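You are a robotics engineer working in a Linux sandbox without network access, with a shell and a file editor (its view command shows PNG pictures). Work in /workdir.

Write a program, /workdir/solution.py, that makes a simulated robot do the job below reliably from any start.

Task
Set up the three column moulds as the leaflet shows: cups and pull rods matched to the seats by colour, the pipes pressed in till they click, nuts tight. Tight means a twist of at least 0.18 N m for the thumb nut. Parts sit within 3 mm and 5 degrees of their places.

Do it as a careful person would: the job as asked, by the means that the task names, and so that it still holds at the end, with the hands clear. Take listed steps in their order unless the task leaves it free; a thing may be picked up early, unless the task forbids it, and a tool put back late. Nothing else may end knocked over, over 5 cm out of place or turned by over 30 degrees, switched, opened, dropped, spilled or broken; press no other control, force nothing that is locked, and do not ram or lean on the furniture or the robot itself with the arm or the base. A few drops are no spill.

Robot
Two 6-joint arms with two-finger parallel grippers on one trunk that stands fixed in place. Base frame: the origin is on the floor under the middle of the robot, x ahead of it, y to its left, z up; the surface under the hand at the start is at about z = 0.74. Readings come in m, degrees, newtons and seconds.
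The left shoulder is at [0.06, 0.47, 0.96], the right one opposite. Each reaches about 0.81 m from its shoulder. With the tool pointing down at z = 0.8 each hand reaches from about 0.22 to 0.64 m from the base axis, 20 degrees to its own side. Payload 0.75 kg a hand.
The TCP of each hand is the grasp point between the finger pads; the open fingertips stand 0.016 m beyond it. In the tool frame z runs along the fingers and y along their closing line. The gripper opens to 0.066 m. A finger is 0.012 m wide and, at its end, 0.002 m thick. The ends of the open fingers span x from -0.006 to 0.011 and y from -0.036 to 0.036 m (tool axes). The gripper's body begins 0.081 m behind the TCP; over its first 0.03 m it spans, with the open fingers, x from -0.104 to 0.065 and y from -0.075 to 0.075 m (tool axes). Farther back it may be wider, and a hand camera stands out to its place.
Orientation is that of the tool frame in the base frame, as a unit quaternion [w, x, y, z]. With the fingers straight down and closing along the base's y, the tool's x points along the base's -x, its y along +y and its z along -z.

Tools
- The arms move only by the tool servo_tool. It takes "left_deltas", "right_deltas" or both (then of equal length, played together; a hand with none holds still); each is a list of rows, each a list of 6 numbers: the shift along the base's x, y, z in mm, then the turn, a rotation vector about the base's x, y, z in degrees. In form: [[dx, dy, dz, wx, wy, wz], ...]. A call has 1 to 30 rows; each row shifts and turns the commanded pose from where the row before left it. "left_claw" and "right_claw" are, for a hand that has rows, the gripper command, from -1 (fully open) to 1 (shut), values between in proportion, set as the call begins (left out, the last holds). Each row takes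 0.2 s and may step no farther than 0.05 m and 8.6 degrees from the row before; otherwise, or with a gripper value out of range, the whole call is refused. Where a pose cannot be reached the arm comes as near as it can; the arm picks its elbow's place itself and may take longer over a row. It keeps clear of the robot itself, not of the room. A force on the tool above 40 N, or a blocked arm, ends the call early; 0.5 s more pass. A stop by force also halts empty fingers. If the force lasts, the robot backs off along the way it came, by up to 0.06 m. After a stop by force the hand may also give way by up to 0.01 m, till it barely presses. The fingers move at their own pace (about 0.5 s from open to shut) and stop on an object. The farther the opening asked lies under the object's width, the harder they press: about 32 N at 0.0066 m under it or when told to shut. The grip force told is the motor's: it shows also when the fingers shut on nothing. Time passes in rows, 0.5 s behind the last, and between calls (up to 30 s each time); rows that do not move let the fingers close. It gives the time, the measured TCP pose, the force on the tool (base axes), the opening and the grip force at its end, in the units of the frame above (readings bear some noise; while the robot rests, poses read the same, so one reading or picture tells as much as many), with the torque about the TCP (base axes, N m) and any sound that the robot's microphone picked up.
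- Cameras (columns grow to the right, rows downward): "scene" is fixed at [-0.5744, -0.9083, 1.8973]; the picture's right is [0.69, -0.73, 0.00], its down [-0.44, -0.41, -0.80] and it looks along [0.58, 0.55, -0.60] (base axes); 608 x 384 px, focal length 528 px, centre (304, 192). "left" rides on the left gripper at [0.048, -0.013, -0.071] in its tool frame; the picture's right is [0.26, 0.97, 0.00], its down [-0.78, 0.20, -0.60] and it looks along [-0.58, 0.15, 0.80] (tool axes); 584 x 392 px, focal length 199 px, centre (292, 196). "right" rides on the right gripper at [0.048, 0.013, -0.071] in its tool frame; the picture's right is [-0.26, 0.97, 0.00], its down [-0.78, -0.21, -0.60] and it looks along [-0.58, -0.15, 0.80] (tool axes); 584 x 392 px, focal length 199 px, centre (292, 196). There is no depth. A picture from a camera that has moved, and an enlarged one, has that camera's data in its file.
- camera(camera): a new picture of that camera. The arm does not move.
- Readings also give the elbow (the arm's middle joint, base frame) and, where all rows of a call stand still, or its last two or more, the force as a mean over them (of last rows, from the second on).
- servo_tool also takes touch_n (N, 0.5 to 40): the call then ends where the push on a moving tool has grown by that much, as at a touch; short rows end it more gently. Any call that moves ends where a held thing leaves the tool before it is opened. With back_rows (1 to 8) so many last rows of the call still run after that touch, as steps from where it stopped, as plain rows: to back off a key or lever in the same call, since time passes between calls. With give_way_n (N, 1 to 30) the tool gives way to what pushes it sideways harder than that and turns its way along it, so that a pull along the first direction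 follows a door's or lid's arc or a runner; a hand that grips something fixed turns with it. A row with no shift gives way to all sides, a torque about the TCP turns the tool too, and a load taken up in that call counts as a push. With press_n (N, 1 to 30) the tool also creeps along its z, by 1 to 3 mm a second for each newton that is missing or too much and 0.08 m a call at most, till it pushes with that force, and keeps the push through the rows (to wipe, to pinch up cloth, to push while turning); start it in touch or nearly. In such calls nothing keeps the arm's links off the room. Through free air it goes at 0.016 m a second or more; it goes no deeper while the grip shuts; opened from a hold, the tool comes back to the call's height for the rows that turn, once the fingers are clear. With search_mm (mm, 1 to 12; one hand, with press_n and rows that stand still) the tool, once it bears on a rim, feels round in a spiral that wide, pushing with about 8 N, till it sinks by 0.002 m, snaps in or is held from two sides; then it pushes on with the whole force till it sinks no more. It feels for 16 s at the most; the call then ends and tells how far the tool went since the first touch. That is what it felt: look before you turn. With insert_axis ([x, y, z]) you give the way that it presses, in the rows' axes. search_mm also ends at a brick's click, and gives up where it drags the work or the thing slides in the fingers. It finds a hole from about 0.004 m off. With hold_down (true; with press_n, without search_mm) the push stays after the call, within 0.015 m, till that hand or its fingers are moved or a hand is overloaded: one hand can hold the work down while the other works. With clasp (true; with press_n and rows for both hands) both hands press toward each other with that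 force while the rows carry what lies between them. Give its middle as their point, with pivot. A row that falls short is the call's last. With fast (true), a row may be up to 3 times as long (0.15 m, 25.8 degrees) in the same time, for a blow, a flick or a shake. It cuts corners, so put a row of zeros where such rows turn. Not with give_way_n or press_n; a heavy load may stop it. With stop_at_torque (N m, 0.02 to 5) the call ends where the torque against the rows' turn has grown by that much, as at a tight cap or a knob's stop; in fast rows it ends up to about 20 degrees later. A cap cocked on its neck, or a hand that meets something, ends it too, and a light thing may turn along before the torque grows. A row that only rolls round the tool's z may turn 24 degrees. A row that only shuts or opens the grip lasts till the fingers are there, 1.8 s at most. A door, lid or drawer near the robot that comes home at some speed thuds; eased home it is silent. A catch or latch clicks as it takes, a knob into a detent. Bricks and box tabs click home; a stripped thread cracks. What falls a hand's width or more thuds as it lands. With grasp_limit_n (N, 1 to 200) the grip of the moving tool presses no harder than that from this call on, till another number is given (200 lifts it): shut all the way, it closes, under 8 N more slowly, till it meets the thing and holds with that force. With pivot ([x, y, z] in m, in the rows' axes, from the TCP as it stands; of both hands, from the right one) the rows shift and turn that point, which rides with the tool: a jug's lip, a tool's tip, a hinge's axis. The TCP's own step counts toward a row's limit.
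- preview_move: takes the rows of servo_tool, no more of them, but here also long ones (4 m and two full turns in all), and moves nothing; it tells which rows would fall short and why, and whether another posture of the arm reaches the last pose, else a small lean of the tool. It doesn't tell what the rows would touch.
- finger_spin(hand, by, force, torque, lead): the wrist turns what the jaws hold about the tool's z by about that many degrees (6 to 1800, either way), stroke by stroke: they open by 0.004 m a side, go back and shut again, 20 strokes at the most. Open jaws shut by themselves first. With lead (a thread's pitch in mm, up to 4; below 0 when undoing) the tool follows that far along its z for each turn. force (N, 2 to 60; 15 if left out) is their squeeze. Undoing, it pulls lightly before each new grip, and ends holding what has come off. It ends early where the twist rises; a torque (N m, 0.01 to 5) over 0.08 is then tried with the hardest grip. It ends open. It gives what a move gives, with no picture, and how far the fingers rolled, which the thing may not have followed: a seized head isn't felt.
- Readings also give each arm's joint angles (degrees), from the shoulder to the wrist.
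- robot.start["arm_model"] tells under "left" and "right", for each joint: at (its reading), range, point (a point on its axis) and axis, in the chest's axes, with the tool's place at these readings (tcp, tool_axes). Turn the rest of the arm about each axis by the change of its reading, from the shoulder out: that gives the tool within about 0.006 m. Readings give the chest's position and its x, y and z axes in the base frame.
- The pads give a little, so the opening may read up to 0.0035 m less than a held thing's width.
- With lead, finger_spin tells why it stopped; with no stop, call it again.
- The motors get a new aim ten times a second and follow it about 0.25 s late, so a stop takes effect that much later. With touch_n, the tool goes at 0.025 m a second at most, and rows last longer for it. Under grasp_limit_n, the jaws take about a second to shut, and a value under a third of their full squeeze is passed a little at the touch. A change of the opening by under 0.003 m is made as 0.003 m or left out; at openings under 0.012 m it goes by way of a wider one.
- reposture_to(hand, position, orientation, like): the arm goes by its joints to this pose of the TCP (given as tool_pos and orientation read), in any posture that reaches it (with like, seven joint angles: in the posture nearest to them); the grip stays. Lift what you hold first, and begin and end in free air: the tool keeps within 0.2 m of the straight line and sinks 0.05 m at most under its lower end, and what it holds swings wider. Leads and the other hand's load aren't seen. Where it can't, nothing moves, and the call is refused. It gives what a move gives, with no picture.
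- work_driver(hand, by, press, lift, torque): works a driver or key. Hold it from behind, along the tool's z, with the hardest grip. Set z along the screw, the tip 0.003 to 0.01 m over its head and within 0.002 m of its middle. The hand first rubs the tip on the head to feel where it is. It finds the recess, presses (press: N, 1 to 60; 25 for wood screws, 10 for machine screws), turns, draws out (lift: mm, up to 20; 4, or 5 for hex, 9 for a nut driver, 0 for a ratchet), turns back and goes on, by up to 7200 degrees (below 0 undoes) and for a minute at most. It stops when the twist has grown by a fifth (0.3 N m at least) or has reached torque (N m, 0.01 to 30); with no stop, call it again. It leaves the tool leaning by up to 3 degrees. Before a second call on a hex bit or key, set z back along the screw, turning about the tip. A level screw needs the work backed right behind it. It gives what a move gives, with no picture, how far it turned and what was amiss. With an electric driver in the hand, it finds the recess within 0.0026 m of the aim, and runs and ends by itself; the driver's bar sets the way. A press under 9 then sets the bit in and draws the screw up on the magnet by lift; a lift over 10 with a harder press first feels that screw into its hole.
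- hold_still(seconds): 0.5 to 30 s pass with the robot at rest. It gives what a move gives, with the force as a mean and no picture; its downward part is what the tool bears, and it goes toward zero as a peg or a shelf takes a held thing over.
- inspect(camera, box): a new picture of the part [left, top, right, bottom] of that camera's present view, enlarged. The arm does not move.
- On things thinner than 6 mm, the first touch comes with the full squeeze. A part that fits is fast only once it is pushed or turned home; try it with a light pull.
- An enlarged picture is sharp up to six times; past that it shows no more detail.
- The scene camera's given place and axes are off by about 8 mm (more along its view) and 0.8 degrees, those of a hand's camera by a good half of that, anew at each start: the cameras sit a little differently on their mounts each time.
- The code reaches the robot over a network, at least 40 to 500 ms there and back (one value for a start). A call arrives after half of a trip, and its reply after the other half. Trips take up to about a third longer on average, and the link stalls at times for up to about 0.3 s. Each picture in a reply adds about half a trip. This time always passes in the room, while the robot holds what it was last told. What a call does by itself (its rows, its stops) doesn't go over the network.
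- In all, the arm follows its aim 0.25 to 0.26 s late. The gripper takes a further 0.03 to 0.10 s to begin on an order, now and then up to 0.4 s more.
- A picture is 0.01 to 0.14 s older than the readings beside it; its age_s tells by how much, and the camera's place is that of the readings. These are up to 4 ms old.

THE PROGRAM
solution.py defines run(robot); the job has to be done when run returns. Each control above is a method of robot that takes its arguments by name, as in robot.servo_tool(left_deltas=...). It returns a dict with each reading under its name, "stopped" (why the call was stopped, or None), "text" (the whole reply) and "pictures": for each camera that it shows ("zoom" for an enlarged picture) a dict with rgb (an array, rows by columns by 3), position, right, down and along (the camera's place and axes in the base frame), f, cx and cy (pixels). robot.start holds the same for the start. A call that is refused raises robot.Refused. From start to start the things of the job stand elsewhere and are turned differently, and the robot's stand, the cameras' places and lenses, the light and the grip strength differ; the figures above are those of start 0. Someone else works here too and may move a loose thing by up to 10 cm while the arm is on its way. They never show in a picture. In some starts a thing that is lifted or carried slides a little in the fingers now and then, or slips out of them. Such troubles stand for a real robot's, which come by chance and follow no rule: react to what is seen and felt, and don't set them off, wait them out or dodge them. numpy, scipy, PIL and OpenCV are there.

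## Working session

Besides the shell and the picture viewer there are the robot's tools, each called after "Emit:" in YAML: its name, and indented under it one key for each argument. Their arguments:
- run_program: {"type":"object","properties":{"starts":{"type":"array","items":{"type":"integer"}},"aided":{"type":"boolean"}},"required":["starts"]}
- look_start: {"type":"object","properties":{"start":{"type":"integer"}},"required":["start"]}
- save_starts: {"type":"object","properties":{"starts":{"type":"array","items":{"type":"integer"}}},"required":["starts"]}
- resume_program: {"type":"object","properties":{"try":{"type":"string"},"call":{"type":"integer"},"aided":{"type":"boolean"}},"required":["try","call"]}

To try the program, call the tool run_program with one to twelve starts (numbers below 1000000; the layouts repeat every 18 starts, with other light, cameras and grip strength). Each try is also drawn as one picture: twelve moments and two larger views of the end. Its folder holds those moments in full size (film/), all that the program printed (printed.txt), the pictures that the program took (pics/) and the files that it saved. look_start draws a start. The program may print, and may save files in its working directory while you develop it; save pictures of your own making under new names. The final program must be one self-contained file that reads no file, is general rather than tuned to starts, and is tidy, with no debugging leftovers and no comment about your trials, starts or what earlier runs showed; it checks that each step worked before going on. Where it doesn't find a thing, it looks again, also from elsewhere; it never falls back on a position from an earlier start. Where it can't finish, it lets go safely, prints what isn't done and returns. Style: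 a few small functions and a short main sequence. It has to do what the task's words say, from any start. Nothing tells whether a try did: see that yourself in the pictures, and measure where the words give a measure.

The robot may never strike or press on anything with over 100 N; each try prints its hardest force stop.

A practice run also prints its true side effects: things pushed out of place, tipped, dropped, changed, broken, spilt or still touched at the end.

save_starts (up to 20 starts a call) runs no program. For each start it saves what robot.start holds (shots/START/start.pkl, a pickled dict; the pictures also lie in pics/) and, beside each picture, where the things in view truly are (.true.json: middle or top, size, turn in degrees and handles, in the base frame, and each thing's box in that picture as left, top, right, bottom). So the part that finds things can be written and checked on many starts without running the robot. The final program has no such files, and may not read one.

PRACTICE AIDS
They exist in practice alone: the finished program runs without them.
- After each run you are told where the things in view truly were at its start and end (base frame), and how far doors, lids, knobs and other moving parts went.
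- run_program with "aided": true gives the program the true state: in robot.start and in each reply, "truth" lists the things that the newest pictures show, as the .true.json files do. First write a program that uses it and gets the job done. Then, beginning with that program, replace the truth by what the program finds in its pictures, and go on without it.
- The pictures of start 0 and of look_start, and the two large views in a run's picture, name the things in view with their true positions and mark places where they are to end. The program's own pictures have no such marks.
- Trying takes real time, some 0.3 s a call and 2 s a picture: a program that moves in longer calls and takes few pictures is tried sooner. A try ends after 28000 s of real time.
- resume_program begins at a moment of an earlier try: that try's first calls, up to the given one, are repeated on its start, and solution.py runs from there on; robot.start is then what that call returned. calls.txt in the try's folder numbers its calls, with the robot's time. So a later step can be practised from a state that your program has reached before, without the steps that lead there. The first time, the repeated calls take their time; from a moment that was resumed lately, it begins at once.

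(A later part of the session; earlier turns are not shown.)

```bash
cd /workdir; W=150 ./lg 025_start45 | grep -B75 -m1 "pink rod does not go in" | grep -v "^ #" | cut -c1-150 | head -40; echo;  W=150 ./lg 025_start53 | grep -B95 -m1 "collar does not go in" | grep -v "^ #" | cut -c1-150 | head -40
```

```text
lowered pink rod 5.0 [2.5 0.9 9.7]
lowered pink rod -4.0 [2.7 -0.4 0.6]
 look #1045 right left bas:0.65/573(0.1) pip:0.62/102+123(0.8) bra:0.69/45+348(0.3) pip:0.72/50+115(0.5) rod:0.51/53+47(11.5)
down pink rod [10.9 -9.1 1. 2.8 -7.3 -119.4]
 ~ pink rod tilt 6.2 true [540. -36. 857.] 23.0 1 err [-5.6 -2.2 0.3]
 look #1050 right left bas:0.51/149(0.1) pip:0.55/69(0.4) bra:0.73/265(0.2) pip:0.77/86(0.1) rod:0.74/79+162(11.9)
lined up pink rod [1.4 -0.2 -0.3 0.3 0.2 -120.1] [0.9 -0.8]
 ~ pink rod tilt 0.9 true [543. -33. 981.] 22.0 1 err [0.3 1.3 0.5]
lowered pink rod 112.0 [1.4 1.4 120.3]
 look #1061 right left bas:0.47/151(0.0) pip:0.58/70(0.1) bra:0.73/267(0.2) pip:0.76/88(0.1) rod:0.76/79+151(1.2)
lined up pink rod [0.9 1.4 2.5 0.3 -0.2 -119.9] [-0.9 0.8]
 ~ pink rod tilt 0.7 true [541. -33. 983.] 22.0 1 err [0.4 0.9 -0.3]
lowered pink rod 112.0 [0.5 1.7 120.7]
 look #1072 right left bas:0.49/149(0.1) pip:0.60/69(0.0) bra:0.74/265(0.1) pip:0.76/86(0.0) rod:0.74/78+154(2.4)
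lined up pink rod [0.3 1.1 -1.9 -0. 0.3 -119.8] [0. -0.]
 ~ pink rod tilt 0.9 true [542. -33. 979.] 22.0 1 err [1. 1.2 0.1]
lowered pink rod 112.0 [0.9 3. 120.6]
 look #1083 right left bas:0.52/150(0.1) pip:0.63/72(0.1) bra:0.74/264(0.1) pip:0.77/86(0.1) rod:0.77/79+154(1.8)
lined up pink rod [1.8 -0. 0.2 0.4 0.2 -119.7] [1.8 -1.6]
 ~ pink rod tilt 1.0 true [543. -33. 981.] 22.0 1 err [0.2 1.2 0.1]
lowered pink rod 112.0 [4.3 2.9 120.6]
 look #1094 right left bas:0.50/149(0.1) pip:0.61/70(0.2) bra:0.73/264(0.1) pip:0.75/86(0.0) rod:0.76/77+153(0.2)
lined up pink rod [0.1 1.2 3.4 0. -0.2 -120.5] [-1.8 1.6]
 ~ pink rod tilt 0.6 true [541. -33. 984.] 22.0 1 err [0.5 1.4 -0.2]
lowered pink rod 112.0 [2.5 6.6 120.7]
!! Trouble: the pink rod does not go in

in hand collar 55.1 30.0
 ~ collar tilt 0.4 true [579. 142. 792.] 92.0 0 err [2.1 -1.7 -0.8]
 look #966 left right rod:0.62/15+86(0.8) col:0.64/82+235(1.1) pip:0.64/69(0.2) col:0.53/231+260(0.8)
lined up collar [-0.3 -0.3 -1.5 0.1 0.1 15.1] [0. 0.]
 ~ collar tilt 0.4 true [557. -52. 966.] 110.0 0 err [-0.2 -1.4 0.2]
 look #974 left right bas:0.66/20(0.1) rod:0.57/24+48(1.4) pip:0.53/81+78(1.7) bra:0.66/204+292(0.5) col:0.52/240+215(0.2)
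lined up collar [-0.1 -0.3 0.2 -0.8 0.6 15.3] [0. 0.]
 ~ collar tilt 0.9 true [557. -51. 909.] 110.0 1 err [-0.5 -0.6 0.4]
lowered collar 2.0 [-0.1 -0.6 8.7]
 look #985 left right bas:0.75/23(0.2) rod:0.67/26+49(0.1) pip:0.55/80+72(0.2) bra:0.66/223+304(0.1) col:0.46/229+189(0.1)
 look #987 left right bas:0.77/23(0.0) rod:0.65/24+48(0.2) pip:0.55/79+73(0.1) bra:0.66/220+307(0.1) col:0.44/229+194(0.1)
lined up collar [-0. 0.1 0.6 -0.2 0.2 15. ] [0. 0.]
 ~ collar tilt 0.3 true [557. -51. 910.] 110.0 0 err [-0.5 -0.8 1. ]
lowered collar 2.0 [0.3 -1.3 10.9]
 look #992 left right bas:0.67/21(0.0) rod:0.63/23+50(0.1) pip:0.58/75+73(0.2) bra:0.65/214+296(0.0) col:0.46/238+194(0.1)
 look #994 left right bas:0.73/23(0.0) rod:0.62/24+48(0.1) pip:0.59/78+75(0.1) bra:0.66/211+303(0.1) col:0.49/235+196(0.1)
lined up collar [0.3 0.2 0.8 -0.2 0. 15.5] [0. 0.]
 ~ collar tilt 0.1 true [557. -51. 909.] 110.0 0 err [-0.7 -0.9 -0.2]
lowered collar 2.0 [0.9 -0.2 8.7]
 look #1002 left right bas:0.79/23(0.0) rod:0.65/24+49(0.1) pip:0.56/78+73(0.2) bra:0.65/224+302(0.0) col:0.45/229+191(0.1)
 look #1004 left right bas:0.75/22(0.0) rod:0.68/24+49(0.0) pip:0.55/79+74(0.1) bra:0.67/218+302(0.1) col:0.45/233+191(0.2)
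lined up collar [1.2 0.9 1.1 0.3 -0.5 15.1] [0.7 1. ]
 ~ collar tilt 0.7 true [558. -51. 910.] 110.0 1 err [-0.4 -1.4 0.6]
lowered collar 2.0 [2.3 1. 9.9]
 look #1011 left right bas:0.68/22(0.1) rod:0.62/24+48(0.6) pip:0.57/77+74(0.1) bra:0.68/207+297(0.3) col:0.47/237+186(0.1)
lined up collar [-0.7 -0.4 0.6 0.4 -0.1 14.7] [-0.7 -1. ]
 ~ collar tilt 0.6 true [557. -52. 910.] 110.0 1 err [0.5 -1.1 1. ]
lowered collar 2.0 [1.1 -0.7 10.7]
 look #1015 left right bas:0.61/12+22(0.1) rod:0.69/24+49(0.2) pip:0.57/79+69(0.1) bra:0.66/229+301(0.2) col:0.45/231+192(0.1)
 look #1017 left right bas:0.76/22(0.0) rod:0.69/24+49(0.1) pip:0.56/77+71(0.1) bra:0.66/218+300(0.1) col:0.47/231+196(0.1)
lined up collar [-0.3 -0.4 3.6 -0.3 -0.3 14.9] [0. 0.]
 ~ collar tilt 0.3 true [557. -52. 912.] 110.0 0 err [0.2 -1.4 0.1]
lowered collar 2.0 [0.2 -0.6 8.4]
 look #1025 left right bas:0.63/13+24(0.0) rod:0.59/51+49(0.3) pip:0.60/90+73(0.1) bra:0.68/230+310(0.1) col:0.51/220+178(0.1)
lined up collar [0.8 3. 4.7 0.8 -0.9 14. ] [1.4 1.9]
 ~ collar tilt 1.3 true [558. -49. 914.] 109.0 2 err [0.5 -1.5 0.9]
lowered collar 2.0 [3.4 1.5 9. ]
 look #1036 left right bas:0.69/22(0.0) rod:0.60/26+47(0.1) pip:0.59/79+74(0.2) bra:0.66/218+297(0.1) col:0.48/237+179(0.1)
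lined up collar [-1.2 -1.7 1.8 -0.4 0.4 15.2] [-1.4 -1.9]
 ~ collar tilt 0.5 true [556. -53. 910.] 110.0 0 err [-0.2 -1.1 -0.2]
```

```bash
cd /workdir; cat tmp/s1.out; W=150 ./lg 025_start47 | grep -B110 -m1 "nut does not go in" | grep -v "^ #" | grep -v "look" | cut -c1-150 | head -30; echo;  W=150 ./lg 025_start50 | grep -B110 -m1 "nut does not go in" | grep -v "^ #" | grep -v look | cut -c1-150 | head -30; W=150 ./lg 025_start48 | grep -E "^(fetch|!!|found|in hand|==|released)" | sed -n '/put_nut/,/rod/p' | head -30
```

```text
released brace 0.64 [0.7 0.5 0.2 -0.1 0.4 -179.8]
 ~ brace tilt 0.2 true [523. -120. 850.] -95.0 0 err [0.6 -0.9 0.3]
== put_nut nut call 425 t 769 cpu 85
fetch nut 7.33 ('left', 36) 
in hand nut 25.7 33.1
 ~ nut tilt 15.2 true [309. -197. 783.] 82.0 15 err [1.5 -3.2 -0.9]
lined up nut [-0.4 -0.3 -1.5 0.6 -0.1 134.8] [0. 0.]
 ~ nut tilt 0.5 true [533. 19. 878.] 108.0 1 err [-1.3 0.5 -0.5]
lowered nut 2.0 [2.1 -1.3 11.7]
lined up nut [0. 0.8 3.6 0.1 -0.6 134.9] [0. 0.]
 ~ nut tilt 0.4 true [534. 18. 883.] 108.0 0 err [-1.3 -0.1 -0.7]
lowered nut 2.0 [1.7 -1.2 11.5]
lined up nut [-0. -0.8 1.9 -0. 0.4 134.9] [0. 0.]
 ~ nut tilt 0.4 true [533. 18. 882.] 108.0 1 err [-0.8 -0.2 0.1]
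lowered nut 2.0 [1. -1.8 11.3]
lined up nut [-1.5 0.7 0.4 0.1 0.2 135.2] [0.6 1. ]
 ~ nut tilt 0.2 true [534. 19. 880.] 108.0 1 err [-1.4 -0.6 -0.4]
lowered nut 2.0 [3.8 -0.3 12.6]
lined up nut [1.6 -0.5 2.3 -0.2 -0.3 134.8] [-0.6 -1. ]
 ~ nut tilt 0.2 true [533. 17. 882.] 108.0 0 err [-1. 0.4 -0.3]
lowered nut 2.0 [1.9 -4.4 12.6]
lined up nut [-0.4 -0.1 2.4 -0.1 0.3 134.6] [0. 0.]
 ~ nut tilt 0.3 true [533. 19. 882.] 108.0 1 err [-1.6 0.5 -0.4]
lowered nut 2.0 [1.8 -2. 11.8]
lined up nut [-1.8 1.1 -1.9 0.1 -0. 134.9] [1.3 2. ]
 ~ nut tilt 0.1 true [535. 20. 878.] 108.0 1 err [-0.9 0.2 -0.2]
lowered nut 2.0 [3.8 0.5 12.4]
lined up nut [1.9 -0.9 2.3 0.4 -0.1 134.8] [-1.3 -2. ]
 ~ nut tilt 0.3 true [532. 16. 882.] 108.0 1 err [-1.5 -0.2 -0.4]
lowered nut 2.0 [1.9 -4. 12.6]

lowered nut -3.0 [2.6 2. 0.3]
released nut 0.59 [1.9 1. 0.4 -0.2 -0.4 -45.3]
 ~ nut tilt 0.4 true [387. -78. 753.] 67.0 0 err [0.3 0.5 -0.3]
fetch nut 4.56 ('left', 36) 
in hand nut 25.7 32.7
 ~ nut tilt 0.5 true [387. -78. 783.] 67.0 0 err [0.2 -1.2 -2. ]
lined up nut [-0.6 -0.4 0. 0.2 0.2 90. ] [0. 0.]
 ~ nut tilt 0.3 true [535. 26. 880.] 111.0 0 err [0.2 -0.5 -0. ]
lowered nut 2.0 [1.2 -0.6 9.3]
down nut [0.1 0.7 9.2 0.1 -0.4 89.9]
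 ~ nut tilt 0.4 true [537. 25. 873.] 111.0 0 err [1.2 -0.8 0.3]
lined up nut [-0.2 0.3 3.1 0.3 -0.6 89.6] [0. 0.]
 ~ nut tilt 0.6 true [536. 25. 883.] 111.0 0 err [0.6 -1.2 -0.1]
lowered nut 2.0 [2.1 -1.3 11.9]
lined up nut [0.2 0.2 2.1 0.3 0.2 89.6] [0. 0.]
 ~ nut tilt 0.3 true [536. 25. 882.] 111.0 0 err [0.6 -0.7 -0.1]
lowered nut 2.0 [3.6 -3.6 12.6]
lined up nut [-0.9 0.5 2. -0.3 -0.1 90.3] [0.6 1. ]
 ~ nut tilt 0.3 true [536. 26. 882.] 111.0 0 err [0.2 -0.8 -0. ]
lowered nut 2.0 [3.7 -0.4 12.7]
lined up nut [-0.2 -1.1 1.6 0.3 -0. 89.9] [-0.6 -1. ]
 ~ nut tilt 0.3 true [534. 26. 882.] 111.0 0 err [-0. -0.1 0.3]
lowered nut 2.0 [1.5 -1.6 11.3]
lined up nut [0.3 -0. 1.9 0.2 -0.3 90.2] [0. 0.]
 ~ nut tilt 0.3 true [535. 25. 882.] 111.0 0 err [1.1 -0.6 0.1]
lowered nut 2.0 [1. -1.1 10.7]
lined up nut [-1.7 1.1 2.9 -0.1 -0.1 90.2] [1.2 2.1]
 ~ nut tilt 0.1 true [536. 27. 883.] 111.0 0 err [1. -0.6 0.1]
lowered nut 2.0 [5.7 -0.7 12.4]
lined up nut [1.6 -1. 2.5 0.9 0.1 89.1] [-1.2 -2.1]
== put_nut nut call 396 t 715 cpu 106
fetch nut 7.95 ('right', -12) relay [368.4 -80. 742.9] 0
in hand nut 26.0 26.7
released nut 0.71 [2.2 2.5 1.5 -0.1 -0.1 45.3]
fetch nut 2.88 ('left', 24) 
in hand nut 26.0 26.8
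!! rehearsed drop nut
!! Trouble: the nut has left the fingers
released nut 0.08 [-0. 0. 6. 0. 0. 135.]
found nut 0.76 [434.8 -33.2 757.2] 87.42
fetch nut 19.27 ('right', -108) relay [368.4 -89. 756.2] 90
!! Trouble: the hand does not get down to the nut
fetch nut 22.71 ('right', 120) relay [368.4 -89. 756.2] 90
in hand nut 26.0 27.1
released nut 0.99 [-2.8 1.5 2. 0.2 0. -0.2]
fetch nut 8.16 ('left', 60) 
in hand nut 26.0 26.9
released nut 0.84 [0.4 0.1 6.2 -0.1 -0.3 90. ]
== put_nut nut call 706 t 1416 cpu 152
fetch nut 1.53 ('right', 0) 
in hand nut 26.0 26.9
released nut 0.66 [0.2 0. 6.2 0.3 -0.1 -0.4]
== put_in pink rod call 859 t 1738 cpu 168
```

```bash
cd /workdir; ls; wc -l src/*.py; cat tmp/s1.out | tail -5; ps aux | grep -c snap.py
```

```text
__pycache__
build
dev
lg
log.txt
pics
runs
shots
solution.py
src
start0
tmp
vw
   129 src/a_geom.py
   140 src/b_shape.py
   262 src/c_vision.py
   190 src/d_arm.py
   211 src/e_plan.py
   411 src/f_job.py
   243 src/g_job.py
    71 src/y_dev.py
    16 src/y_scen.py
    67 src/z_exp.py
    76 src/z_exp2.py
    42 src/z_fine.py
    38 src/z_hyst.py
     8 src/z_sur.py
  1904 total
2
```

```bash
cd /workdir; cat src/a_geom.py src/b_shape.py src/c_vision.py
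```

```text
"""Sets up the three column moulds: cups, pipes, brace, thumb nuts, pull rods and collars.

Parts are found by fitting edge models to the hand cameras' pictures. One Kalman filter holds the
poses of all parts together with the errors of the arms and cameras, so every picture also
calibrates the robot. Lengths are in metres and angles in radians, but shapes are given in mm.
"""
import cv2
import numpy as np
from scipy.linalg import block_diag
from scipy.spatial import ConvexHull
from scipy.spatial.distance import cdist
from scipy.spatial.transform import Rotation

MM, DEG = 1e-3, np.pi / 180
X, Y, Z = 0, 1, 2
TABLE, TRAY = 0.740, 0.744
RNG = np.random.default_rng(0)
norm = np.linalg.norm


class Trouble(Exception):
    """A step did not work."""


# ---------------------------------------------------------------- poses

def pose(position=(0, 0, 0), axes=np.eye(3)):
    T = np.eye(4)
    T[:3, :3], T[:3, 3] = axes, position
    return T


def shift(x=0, y=0, z=0):
    return pose((x, y, z))


def turn(axis, angle):
    T, i, j = np.eye(4), (axis + 1) % 3, (axis + 2) % 3
    T[i, i] = T[j, j] = np.cos(angle)
    T[j, i] = np.sin(angle)
    T[i, j] = -T[j, i]
    return T


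def inv(T):
    return pose(-T[:3, 3] @ T[:3, :3], T[:3, :3].T)


def apply(T, points):
    return points @ T[:3, :3].T + T[:3, 3]


def from_twist(twist):
    return pose(twist[:3], cv2.Rodrigues(np.array(twist[3:], float))[0])


def to_twist(T):
    return np.r_[T[:3, 3], Rotation.from_matrix(T[:3, :3]).as_rotvec()]


def adjoint(T):
    A = np.zeros((6, 6))
    x, y, z = T[:3, 3]
    A[:3, :3] = A[3:, 3:] = T[:3, :3]
    A[:3, 3:] = np.array([[0, -z, y], [z, 0, -x], [-y, x, 0]]) @ T[:3, :3]
    return A


def spread(mm, deg):
    """Covariance of a pose from standard deviations, one for all three axes or one for each."""
    return np.diag(np.r_[np.full(3, MM) * mm, np.full(3, DEG) * deg] ** 2)


def about(T, cov):
    """A covariance that is given for a frame at pose T, as it holds for the origin."""
    return adjoint(T) @ cov @ adjoint(T).T


def tilt(T):
    return np.arccos(np.clip(T[Z, Z], -1, 1))


def heading(T):
    return np.arctan2(T[Y, X], T[X, X])


class Frame:
    """A pose relative to a parent frame, or to the room. All frames share one error covariance."""
    frames, cov = [], np.zeros((0, 0))

    def __init__(self, parent, nominal, cov):
        self.parent, self.nominal, self.fix = parent, nominal, np.eye(4)
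        self.slot = slice(len(Frame.cov), len(Frame.cov) + 6)
        Frame.frames.append(self)
        Frame.cov = block_diag(Frame.cov, cov)

    def pose(self):
        T = self.nominal @ self.fix
        return self.parent.pose() @ T if self.parent else T

    def jacobian(self, other):
        """How the errors of all frames show in this frame's pose as seen from the other."""
        J, back = np.zeros((6, len(Frame.cov))), inv(self.pose())
        for frame, sign in ((self, 1), (other, -1)):
            while frame:
                J[:, frame.slot] += sign * adjoint(back @ frame.pose())
                frame = frame.parent
        return J

    def loosen(self, cov, keep=1.0):
        """Adds uncertainty, and keeps only a share of the present error."""
        Frame.cov[self.slot] *= keep
        Frame.cov[:, self.slot] *= keep
        Frame.cov[self.slot, self.slot] += cov

    def put(self, parent, nominal, cov):
        self.parent, self.nominal, self.fix = parent, nominal, np.eye(4)
        self.loosen(cov, keep=0)

    @staticmethod
    def observe(J, change, before, after):
        """Takes in a fit that moved these relative poses by `change` and narrowed their covariance."""
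        gain = Frame.cov @ J.T @ np.linalg.inv(before)
        narrowing, errors = gain @ (before - after) @ gain.T, gain @ change
        Frame.cov = Frame.cov - (narrowing + narrowing.T) / 2
        for frame in Frame.frames:
            frame.fix = frame.fix @ from_twist(errors[frame.slot])


# ---------------------------------------------------------------- shapes

# The look of each material, and of an average background: log brightness, log R/G, log G/B.
MATERIALS = dict(background=(0, -.2, 0), unknown=(0, 0, 0), finger=(-1, 0, 0), wood=(0, .3, .35),
                 steel=(0, .1, 0), wire=(-.3, .1, 0), white=(.4, 0, 0), black=(-.6, 0, 0), glossy=(-.18, .1, -.17),
                 pink=(0, .6, -.2), yellow=(0, .3, .9), blue=(0, -.45, -.4))
CONTRAST = np.array(list(MATERIALS.values()))
BACKGROUND, UNKNOWN, FINGER, WOOD, RINGS, FAR = 0, 1, 2, 3, 9, 9.0


def segment(a, b, step):
    length = norm(b - a)
    n = max(2, int(length / step))
    return a + np.outer((np.arange(n) + .5) / n, b - a), np.tile((b - a) / length, (n, 1))


class Lathe:
    """A solid of revolution about z, from (radius, z) corners that run up its outer side."""

    def __init__(self, material, profile, x=0, y=0):
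        self.material = list(MATERIALS).index(material)
        self.profile, self.origin = np.array(profile) * MM, np.array([x, y, 0]) * MM
        r, z = self.profile.T
        self.centre = self.origin + [0, 0, (z.min() + z.max()) / 2]
        self.half = np.array([r.max(), np.ptp(z) / 2])
        self.radius = norm(self.half)

    def edges(self, eye, step):
        """Points and tangents of the corner circles, and of the outline as seen from the eye."""
        eye = eye - self.origin
        for r, z in np.unique(self.profile[self.profile[:, 0] > 0], axis=0):
            a = np.linspace(0, 2 * np.pi, max(12, int(2 * np.pi * r / step)), endpoint=False)
            cos, sin = np.cos(a), np.sin(a)
            yield self.origin + np.c_[r * cos, r * sin, 0 * a + z], np.c_[-sin, cos, 0 * a]
        for (r0, z0), (r1, z1) in zip(self.profile, self.profile[1:]):
            cos = (r0 + (r1 - r0) / (z1 - z0) * (eye[Z] - z0)) / norm(eye[:2]) if z1 > z0 else 1
            for side in (-1, 1) if abs(cos) < 1 else ():
                a = np.arctan2(eye[Y], eye[X]) + side * np.arccos(cos)
                ends = [self.origin + [r * np.cos(a), r * np.sin(a), z] for r, z in ((r0, z0), (r1, z1))]
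                yield segment(*ends, step)

    def cast(self, eye, rays):
        """Where each ray first hits, in ray lengths, and the z part of the normal there."""
        eye, (dx, dy, dz) = eye - self.origin, rays.T
        (r0, z0), (r1, z1) = self.profile[:-1].T[..., None], self.profile[1:].T[..., None]
        flat = z0 == z1
        slope = (r1 - r0) / np.where(flat, 1, z1 - z0)
        r = r0 + slope * (eye[Z] - z0)
        a = dx * dx + dy * dy - (slope * dz) ** 2
        b = dx * eye[X] + dy * eye[Y] - slope * r * dz
        root = np.sqrt(b * b - a * (eye[:2] @ eye[:2] - r * r))
        t = np.where(flat, (z0 - eye[Z]) / dz, (-b - np.sign(z1 - z0) * root) / a)
        r, z = np.hypot(eye[X] + t * dx, eye[Y] + t * dy), eye[Z] + t * dz
        t = np.where((np.where(flat, (r - r0) * (r - r1), (z - z0) * (z - z1)) < 0) & (t > 0), t, FAR)
        return t.min(0), ((r0 - r1) / np.hypot(r1 - r0, z1 - z0))[t.argmin(0), 0]

    def distance(self, points):
        d = points - self.centre
        return np.maximum(np.hypot(d[:, X], d[:, Y]) - self.half[0], abs(d[:, Z]) - self.half[1])


class Hull:
    """A convex solid, with (x, radius) holes along z."""

    def __init__(self, material, corners, holes=()):
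        self.material = list(MATERIALS).index(material)
        self.corners, self.holes = np.array(corners) * MM, np.reshape(holes, (-1, 2)) * MM
        self.centre = self.corners.mean(0)
        self.radius = norm(self.corners - self.centre, axis=1).max()
        self.planes = np.unique(ConvexHull(self.corners).equations.round(7), axis=0)
        on = abs(self.corners @ self.planes[:, :3].T + self.planes[:, 3]) < 1e-5
        self.lines = [(i, j) for i in range(len(on)) for j in range(i) if (on[i] & on[j]).sum() > 1]

    def edges(self, eye, step):
        for i, j in self.lines:
            yield segment(self.corners[i], self.corners[j], step)

    def cast(self, eye, rays):
        along = self.planes[:, :3] @ rays.T
        t = -(self.planes @ np.r_[eye, 1])[:, None] / along
        entries = np.where(along < 0, t, -FAR)
        near = entries.max(0)
        hit = (near > 0) & (near < np.where(along > 0, t, FAR).min(0))
        for x, r in self.holes:
            hit &= np.hypot(eye[X] + near * rays[:, X] - x, eye[Y] + near * rays[:, Y]) > r
        return np.where(hit, near, FAR), self.planes[entries.argmax(0), Z]

    def distance(self, points):
        return (points @ self.planes[:, :3].T + self.planes[:, 3]).max(1)


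def box(xs, ys, zs):
    return [(x, y, z) for x in xs for y in ys for z in zs]


SEAT_X = dict(pink=-72, yellow=0, blue=72)
POST_X, ROW_Y = (-137, 137), 3
BOARD_TOP, SEAT_FLOOR, RING_TOP, SHOULDER, STUD_TOP = 23, 24.5, 31, 105, 127
CUP_FLOOR, PIPE_STOP, CUP_HEIGHT, PIPE_LENGTH, ROD_LENGTH = 2.2, 3.7, 24, 120, 178
BRACE_THICK, SPIGOT, PITCH = 10, 10, 1


def shape(kind, colour):
    if kind == "base":
        ring = [(30.9, BOARD_TOP), (30.9, RING_TOP), (27.6, RING_TOP), (27.6, BOARD_TOP)]
        post = [(7, BOARD_TOP), (7, SHOULDER), (3, SHOULDER), (3, STUD_TOP), (0, STUD_TOP)]
        return ([Hull("wood", box((-155, 155), (-55, 55), (3.3, BOARD_TOP)))]
                + [Lathe(name, ring, x, ROW_Y) for name, x in SEAT_X.items()]
                + [Lathe("steel", post, x, ROW_Y) for x in POST_X])
    if kind == "brace":
        holes = [(x, 23) for x in SEAT_X.values()] + [(x, 3.3) for x in POST_X]
        return ([Hull("wood", box((-150, 150), (-29, 29), (0, BRACE_THICK)), holes)]
                + [Lathe("wood", [(r, BRACE_THICK), (r, 0)], x) for x, r in holes])
    if kind == "nut":
        octagon = [(14.4 * np.cos(a), 14.4 * np.sin(a), z) for a in np.arange(22.5, 360, 45) * DEG for z in (6, 18)]
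        return [Hull("glossy", octagon, [(0, 2.8)]), Lathe("glossy", [(2.8, 18), (2.8, 0), (9, 0), (9, 6)])]
    if kind == "rod":
        return [Lathe(colour, [(0, 0), (18, 0), (18, 5), (0, 5)]), Lathe("wire", [(1.75, 5), (1.75, 158)]),
                Lathe(colour, [(0, 158), (7.5, 158), (7.5, ROD_LENGTH), (0, ROD_LENGTH)])]
    if kind == "pipe":
        dim_bore = Lathe("unknown", [(0, 12), (19.9, 12), (19.9, PIPE_LENGTH - 12), (0, PIPE_LENGTH - 12)])
        return [Lathe(colour, [(20, 0), (22, 0), (22, PIPE_LENGTH), (20, PIPE_LENGTH), (20, 0)]), dim_bore]
    profiles = dict(
        cup=[(0, 0), (25.6, 0), (25.6, CUP_HEIGHT), (23.6, CUP_HEIGHT), (23.6, CUP_FLOOR), (0, CUP_FLOOR)],
        collar=[(14.7, 0), (17.5, 0), (17.5, SPIGOT), (23.8, SPIGOT), (28, 18), (28, 34), (24.8, 34),
                (24.8, 20), (14.7, 9.6), (14.7, 0)])
    return [Lathe(colour, profiles[kind])]


BODY = Hull("unknown", box((-104, 65), (-30, 30), (-81, -240)) + box((-35, 35), (-75, 75), (-81, -240)))


def hand_shape(opening):
    """A hand in the tool frame: the fingertips, whose outline is known, and masks for the rest."""
    tip = box((-1.4, 8.3), (0, 2.2), [16]) + box((-16.8, 17.7), (4.1, 20), [-28])
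    rest = box((-12, 19), (2, 20), [-13]) + box((-20, 33), (2, 34), [-36]) + box((-30, 26), (4, 44), [-80])
    return [Hull(material, [(x, side * (y + opening / MM / 2), z) for x, y, z in corners])
            for material, corners in (("finger", tip), ("unknown", rest)) for side in (-1, 1)] + [BODY]


# ---------------------------------------------------------------- vision

SWELL, GRAIN = .3, 1.2
SEEN, FOUND, SURE = .35, .47, .65
LEEWAYS = ((3, .72), (10, .55))


def sample(image, pixels):
    return cv2.remap(image, pixels.astype(np.float32), None, cv2.INTER_LINEAR)


class View:
    """A picture, with the frame of the camera that took it and the things that it may show."""

    def __init__(self, picture, camera, things):
        self.camera, self.things = camera, things
        self.f, self.centre = picture["f"], np.array([picture["cx"], picture["cy"]]) - .5
        self.size = np.array(picture["rgb"].shape[1::-1])
        self.rgb = cv2.GaussianBlur(picture["rgb"].astype(np.float32), (0, 0), .6)
        r, g, b = np.moveaxis(np.log(self.rgb + 10), 2, 0)
        self.tone = np.dstack([(r + g + b) / 3, r - g, g - b])
        self.gradients = {}

    def project(self, points):
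        return points[..., :2] / np.maximum(points[..., 2:], 5 * MM) * self.f + self.centre

    def normals(self, T, points, tangents):
        along = self.project(apply(T, points + 1e-5 * tangents)) - self.project(apply(T, points))
        return along[:, ::-1] * [-1, 1] / (norm(along, axis=1)[:, None] + 1e-12)

    def shows(self, points):
        pixels = self.project(points)
        return (points[..., Z] > 20 * MM) & ((pixels > 5) & (pixels < self.size - 6)).all(-1)

    def gradient(self, blur):
        if blur not in self.gradients:
            tone = cv2.GaussianBlur(self.tone, (0, 0), blur) * (2.5 * blur)
            self.gradients[blur] = np.gradient(tone, axis=1), np.gradient(tone, axis=0)
        return self.gradients[blur]

    def scene(self, without):
        back = inv(self.camera.pose())
        return [(thing, back @ thing.pose()) for thing in self.things if thing.known and thing is not without]

    def cast(self, scene, rays):
        """For each ray, the length, material and upward slope of what it meets in the scene."""
        depth, material, slope = np.full(len(rays), FAR), np.zeros(len(rays), int), np.zeros(len(rays))
        units, up = rays / norm(rays, axis=1)[:, None], self.camera.pose()[Z, :3]
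        for thing, T in scene:
            for solid in thing.solids:
                centre = apply(T, solid.centre)
                gap = centre @ centre - solid.radius ** 2
                near = np.flatnonzero(units @ centre > (np.sqrt(gap) if gap > 0 else -FAR))
                if len(near):
                    with np.errstate(all="ignore"):
                        t, normal = solid.cast(inv(T)[:3, 3], rays[near] @ T[:3, :3])
                    first = t < depth[near]
                    hit = near[first]
                    depth[hit], material[hit] = t[first], solid.material
                    slope[hit] = normal[first] * (up @ T[:3, Z]) * (solid.material != FINGER)
        return depth, material, slope

    def showing(self, materials):
        """A mask of the pixels where one of these materials is expected."""
        u, v = np.meshgrid(*((np.arange(2, size, 4) - centre) / self.f for size, centre in zip(self.size, self.centre)))
        material = self.cast(self.scene(None), np.c_[u.ravel(), v.ravel(), np.ones(u.size)])[1]
        mask = np.isin(material, materials).astype(np.float32).reshape(u.shape)
        return cv2.resize(mask, self.size.tolist())[..., None]


def agreement(gradients, pixels, normals, contrast):
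    """For each set of pixels, how well the picture's edges there agree with the expected ones."""
    steps = sum(np.einsum("mnk,nk->mn", sample(gradient, pixels), contrast * normal[:, None])
                for gradient, normal in zip(gradients, normals.T))
    return np.tanh(1.5 * steps).mean(1)


class Outline:
    """Points on the edges of a thing at pose T that a view shows, or would show if nothing were in the way.
    Details finer than `grain` are left out."""

    def __init__(self, view, thing, T, alone=False, grain=.3 * MM):
        self.view, self.T, eye = view, T, inv(T)[:3, 3]
        step = max(.7 * MM, 4 * norm(eye) / view.f)
        edges = [edge for solid in thing.solids if solid.material != UNKNOWN for edge in solid.edges(eye, step)]
        local, tangents = (np.concatenate(column) for column in zip(*edges))
        shown = view.shows(apply(T, local)) | alone
        local, tangents = local[shown], tangents[shown]
        points, normals = apply(T, local), view.normals(T, local, tangents)
        aside = np.c_[normals, 0 * normals[:, 0]] * grain / 2
        hits = view.cast([(thing, T)] + ([] if alone else view.scene(thing)), np.r_[points - aside, points + aside])
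        depth, material, slope = (hit.reshape(2, -1) for hit in hits)
        contrast = CONTRAST[material[1]] - CONTRAST[material[0]]
        contrast[:, 0] += .35 * (material[0] == material[1]) * (slope[1] - slope[0])
        keep = ((depth.max(0) > 1 - MM / points[:, Z]) & (norm(contrast, axis=1) > .15)
                & (material != UNKNOWN).all(0))
        self.local, self.tangents, self.normals = local[keep], tangents[keep], normals[keep]
        points, contrast = points[keep], contrast[keep]
        self.outward = np.clip(20 * (depth[1] - depth[0]), -1, 1)[keep]
        self.count, self.pixels = len(points), view.project(points)
        self.contrast = contrast / (contrast ** 2).sum(1)[:, None]
        self.scale = view.f / points[:, Z]
        J = (T[:2, :3] - (points[:, :2] / points[:, 2:])[..., None] * T[Z, :3]) * self.scale[:, None, None]
        self.J = np.concatenate([J, np.cross(self.local[:, None], J)], 2)

    def width(self, root):
        """How many pixels it moves under motions of this spread."""
        return np.sqrt(((self.J @ root) ** 2).sum((1, 2)).mean())

    def score(self, guesses, root, step):
        """How well the picture shows it after each of the motions `root @ guess`, which lie `step` apart."""
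        blur = 2 ** np.clip(np.round(np.log2(self.width(root) * step / 4)), 0, 3)
        some = slice(None, None, self.count // 120 + 1)
        moves = guesses @ (self.J[some].reshape(-1, 6) @ root).T
        pixels = self.pixels[some] + moves.reshape(len(guesses), -1, 2)
        return agreement(self.view.gradient(blur), pixels, self.normals[some], self.contrast[some])

    def match(self, reach):
        """For each point, how many pixels off the nearest fitting edge lies, and how well it fits."""
        offsets, along = np.arange(-reach - 2, reach + 2.01, .5), self.normals[:, None, ::-1] * [-1, 1]
        line = self.pixels[:, None] + offsets[:, None] * self.normals[:, None]
        rgb, tone = (sum(sample(image, np.clip(line + k * along, 0, self.view.size - 1)) for k in (-1, 0, 1)) / 3
                     for image in (self.view.rgb, self.view.tone))
        steep, offsets = norm(rgb[:, 3:-1] - rgb[:, 1:-3], axis=2), offsets[3:-3]
        before, here, after = steep[:, :-2], steep[:, 1:-1], steep[:, 2:]
        likeness = ((tone[:, 6:] - tone[:, :-6]) * self.contrast[:, None]).sum(2)
        weight = np.clip(2 * likeness, 0, 1) * (here >= before) * (here > after)
        offsets = offsets + np.clip((before - after) / np.minimum(before - 2 * here + after, -1e-6), -1, 1) / 4
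        best = np.arange(self.count), (weight * np.exp(-(offsets / reach) ** 2)).argmax(1)
        return offsets[best], weight[best]


class Fit:
    """The pose of a thing in one or two views. Its quality is the share of the outline that was found."""

    def __init__(self, views, thing, within=None):
        self.thing, self.quality = thing, 0.0
        outlines = [Outline(view, thing, inv(view.camera.pose()) @ thing.pose()) for view in views]
        self.outlines = [outline for outline in outlines if outline.count >= 12]
        self.count = sum(outline.count for outline in self.outlines)
        if not self.count:
            return
        starts = [inv(outline.T) for outline in self.outlines]
        self.J = np.concatenate([thing.jacobian(outline.view.camera) for outline in self.outlines])
        self.before = self.J @ Frame.cov @ self.J.T + block_diag(*[spread(.15, .1)] * len(starts))
        prior, self.change = np.linalg.inv(self.before), np.zeros(len(self.J))
        area = self.before if within is None else np.linalg.inv(prior + np.linalg.inv(within))
        for share, reach in ((1, 0), (1 / 16, 0), (0, 3), (0, 2), (0, 1.5)):
            if min(outline.count for outline in self.outlines) < 6:
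                return
            steps, found = (self.search(area * share), 0) if share else self.solve(reach, prior)
            poses = [outline.T @ from_twist(step) for outline, step in zip(self.outlines, steps.reshape(-1, 6))]
            self.change = np.concatenate([to_twist(start @ T) for start, T in zip(starts, poses)])
            if reach != 1.5 and steps.any():
                self.outlines = [Outline(outline.view, thing, T) for outline, T in zip(self.outlines, poses)]
        self.quality = found

    def search(self, cov, swarm=400):
        """The best small motion within the covariance, by a swarm of guesses that closes in."""
        root, n = np.linalg.cholesky(cov), len(cov)
        pairs = list(zip(self.outlines, root.reshape(-1, 6, n)))
        width = max(outline.width(rows) for outline, rows in pairs)
        guesses, step = np.r_[np.zeros((1, n)), RNG.normal(size=(2 * swarm, n)) * 1.2], 1.0
        while width * step > 1:
            score = np.average([outline.score(guesses, rows, step) for outline, rows in pairs], 0,
                               [min(outline.count, 75) for outline in self.outlines])
            best, step = guesses[np.argsort(.002 * (guesses ** 2).sum(1) - score)[:swarm // 20]], step * .6
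            jumps = RNG.normal(size=(swarm, n)) * RNG.uniform(.2, .9, (swarm, 1)) * step
            guesses = np.r_[best, np.repeat(best, 20, 0) + jumps]
        return root @ guesses[0]

    def solve(self, reach, prior):
        """Robust least squares on the nearest edges. Each view may show the outline a little too wide or narrow."""
        n, columns = len(prior), []
        for outline in self.outlines:
            noise = np.hypot(1, .3 * MM * outline.scale)
            offsets, weights = outline.match(reach * np.round(np.median(noise)))
            columns.append((np.einsum("nk,nkj->nj", outline.normals, outline.J) / noise[:, None],
                            (outline.outward / noise)[:, None], offsets / noise, weights,
                            np.full(outline.count, min(2, 150 / outline.count))))
        moves, swells, *rest = zip(*columns)
        J, (offsets, weights, worth) = np.c_[block_diag(*moves), block_diag(*swells)], map(np.concatenate, rest)
        prior, change = block_diag(prior, np.eye(n // 6) / SWELL ** 2), np.r_[self.change, np.zeros(n // 6)]
        step = np.zeros(len(prior))
        for _ in range(5):
            w = weights * worth / (1 + ((offsets - J @ step) * 2.5 / reach) ** 2) ** 2
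            cov = np.linalg.inv(J.T @ (J * w[:, None]) + prior)
            step = cov @ (J.T @ (w * offsets) - prior @ change)
        self.after = cov[:n, :n]
        self.swell = step[n:]  # dev
        self.old = np.average(weights * (abs(offsets - J @ step) < .8), weights=worth)  # dev
        crowding = np.concatenate([(cdist(outline.pixels, outline.pixels) < 4.5).sum(1) for outline in self.outlines])
        return step[:n], np.average(weights * (abs(offsets - J @ step) < .8), weights=worth / np.maximum(crowding, 2))

    def accept(self):
        Frame.observe(self.J, self.change, self.before, self.after)

    def pose(self):
        return self.thing.pose() @ from_twist(self.change[:6])

    def coverage(self):
        """The share of the thing's outline that nothing hides in the first view."""
        outline = self.outlines[0]
        return outline.count / Outline(outline.view, self.thing, outline.T, alone=True).count

    def merit(self):
        """The quality, less where the inside of the outline does not have the thing's colour."""
        material = self.thing.solids[0].material
        if not self.quality or material == WOOD:
            return self.quality
        outline, view, own = self.outlines[0], self.outlines[0].view, CONTRAST[material, 1:]
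        ends = outline.pixels[RNG.integers(outline.count, size=(2, 600))]
        pixels = ends[0] + RNG.uniform(size=(600, 1)) * (ends[1] - ends[0])
        rays = np.c_[(pixels - view.centre) / view.f, np.ones(600)]
        inside = view.cast([(self.thing, outline.T)] + view.scene(self.thing), rays)[1] == material
        hues, rgb = sample(view.tone, pixels[None])[0][inside, 1:], sample(view.rgb, pixels[None])[0][inside]
        if norm(own) > .3:
            share = 2.5 * (hues @ own / norm(own) > np.maximum(.2, .8 * norm(hues, axis=1))).sum()
        else:
            share = 1.15 * ((norm(hues, axis=1) < .17) | (np.ptp(rgb, axis=1) < 20)).sum()
        self.share = share / max(1, len(hues))  # dev
        return self.quality * min(1, share / len(hues) if len(hues) else 1) ** 2


def track(views, thing, leeways=()):
    """Fits a known thing to these views, with more leeway if it seems to have moved, and takes the fit in."""
    fit = Fit(views, thing)
    for mm, enough in leeways:
        if fit.count > 25 and fit.quality < enough:
            before = Frame.cov.copy()
            thing.stir(mm)
            wider = Fit(views, thing)
            if wider.quality > max(fit.quality + .12, FOUND):
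                fit = wider
            else:
                Frame.cov = before
    if fit.quality > SEEN:
        fit.accept()
    return fit


def scan(view, mask, thing, rest, yaws, cell=.08):
    """Tries a thing in this resting pose all over the table. Gives the best scores with their poses."""
    back, step, found = inv(view.camera.pose()), (3.2 if len(yaws) == 1 else 7) * MM, []
    ticks = np.arange(-cell / 2, cell / 2, step) + step / 2
    offsets = np.array(box(ticks, ticks, [0]))
    for centre in box(np.arange(.26, .72, cell), np.arange(-.52, .56, cell), [0]):
        middle = apply(back, centre + rest[:3, 3])
        if view.shows(middle + offsets @ back[:3, :3].T).any():
            outline = Outline(view, thing, back @ pose(centre) @ rest, alone=True, grain=step * GRAIN)
            some = slice(None, None, outline.count // 70 + 1)
            blur = 2 ** np.clip(np.round(np.log2(.5 * step * view.f / middle[Z])), 0, 3)
            gradients = [gradient * mask for gradient in view.gradient(blur)]
            for yaw in yaws:
                T = pose(centre) @ turn(Z, yaw) @ rest
                pixels = view.project(apply(back @ T, outline.local[some]) + (offsets @ back[:3, :3].T)[:, None])
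                normals = view.normals(back @ T, outline.local[some], outline.tangents[some])
                scores = agreement(gradients, pixels, normals, outline.contrast[some])
                found.append((scores.max(), pose(offsets[scores.argmax()]) @ T))
    return sorted(found, key=lambda option: -option[0])
```

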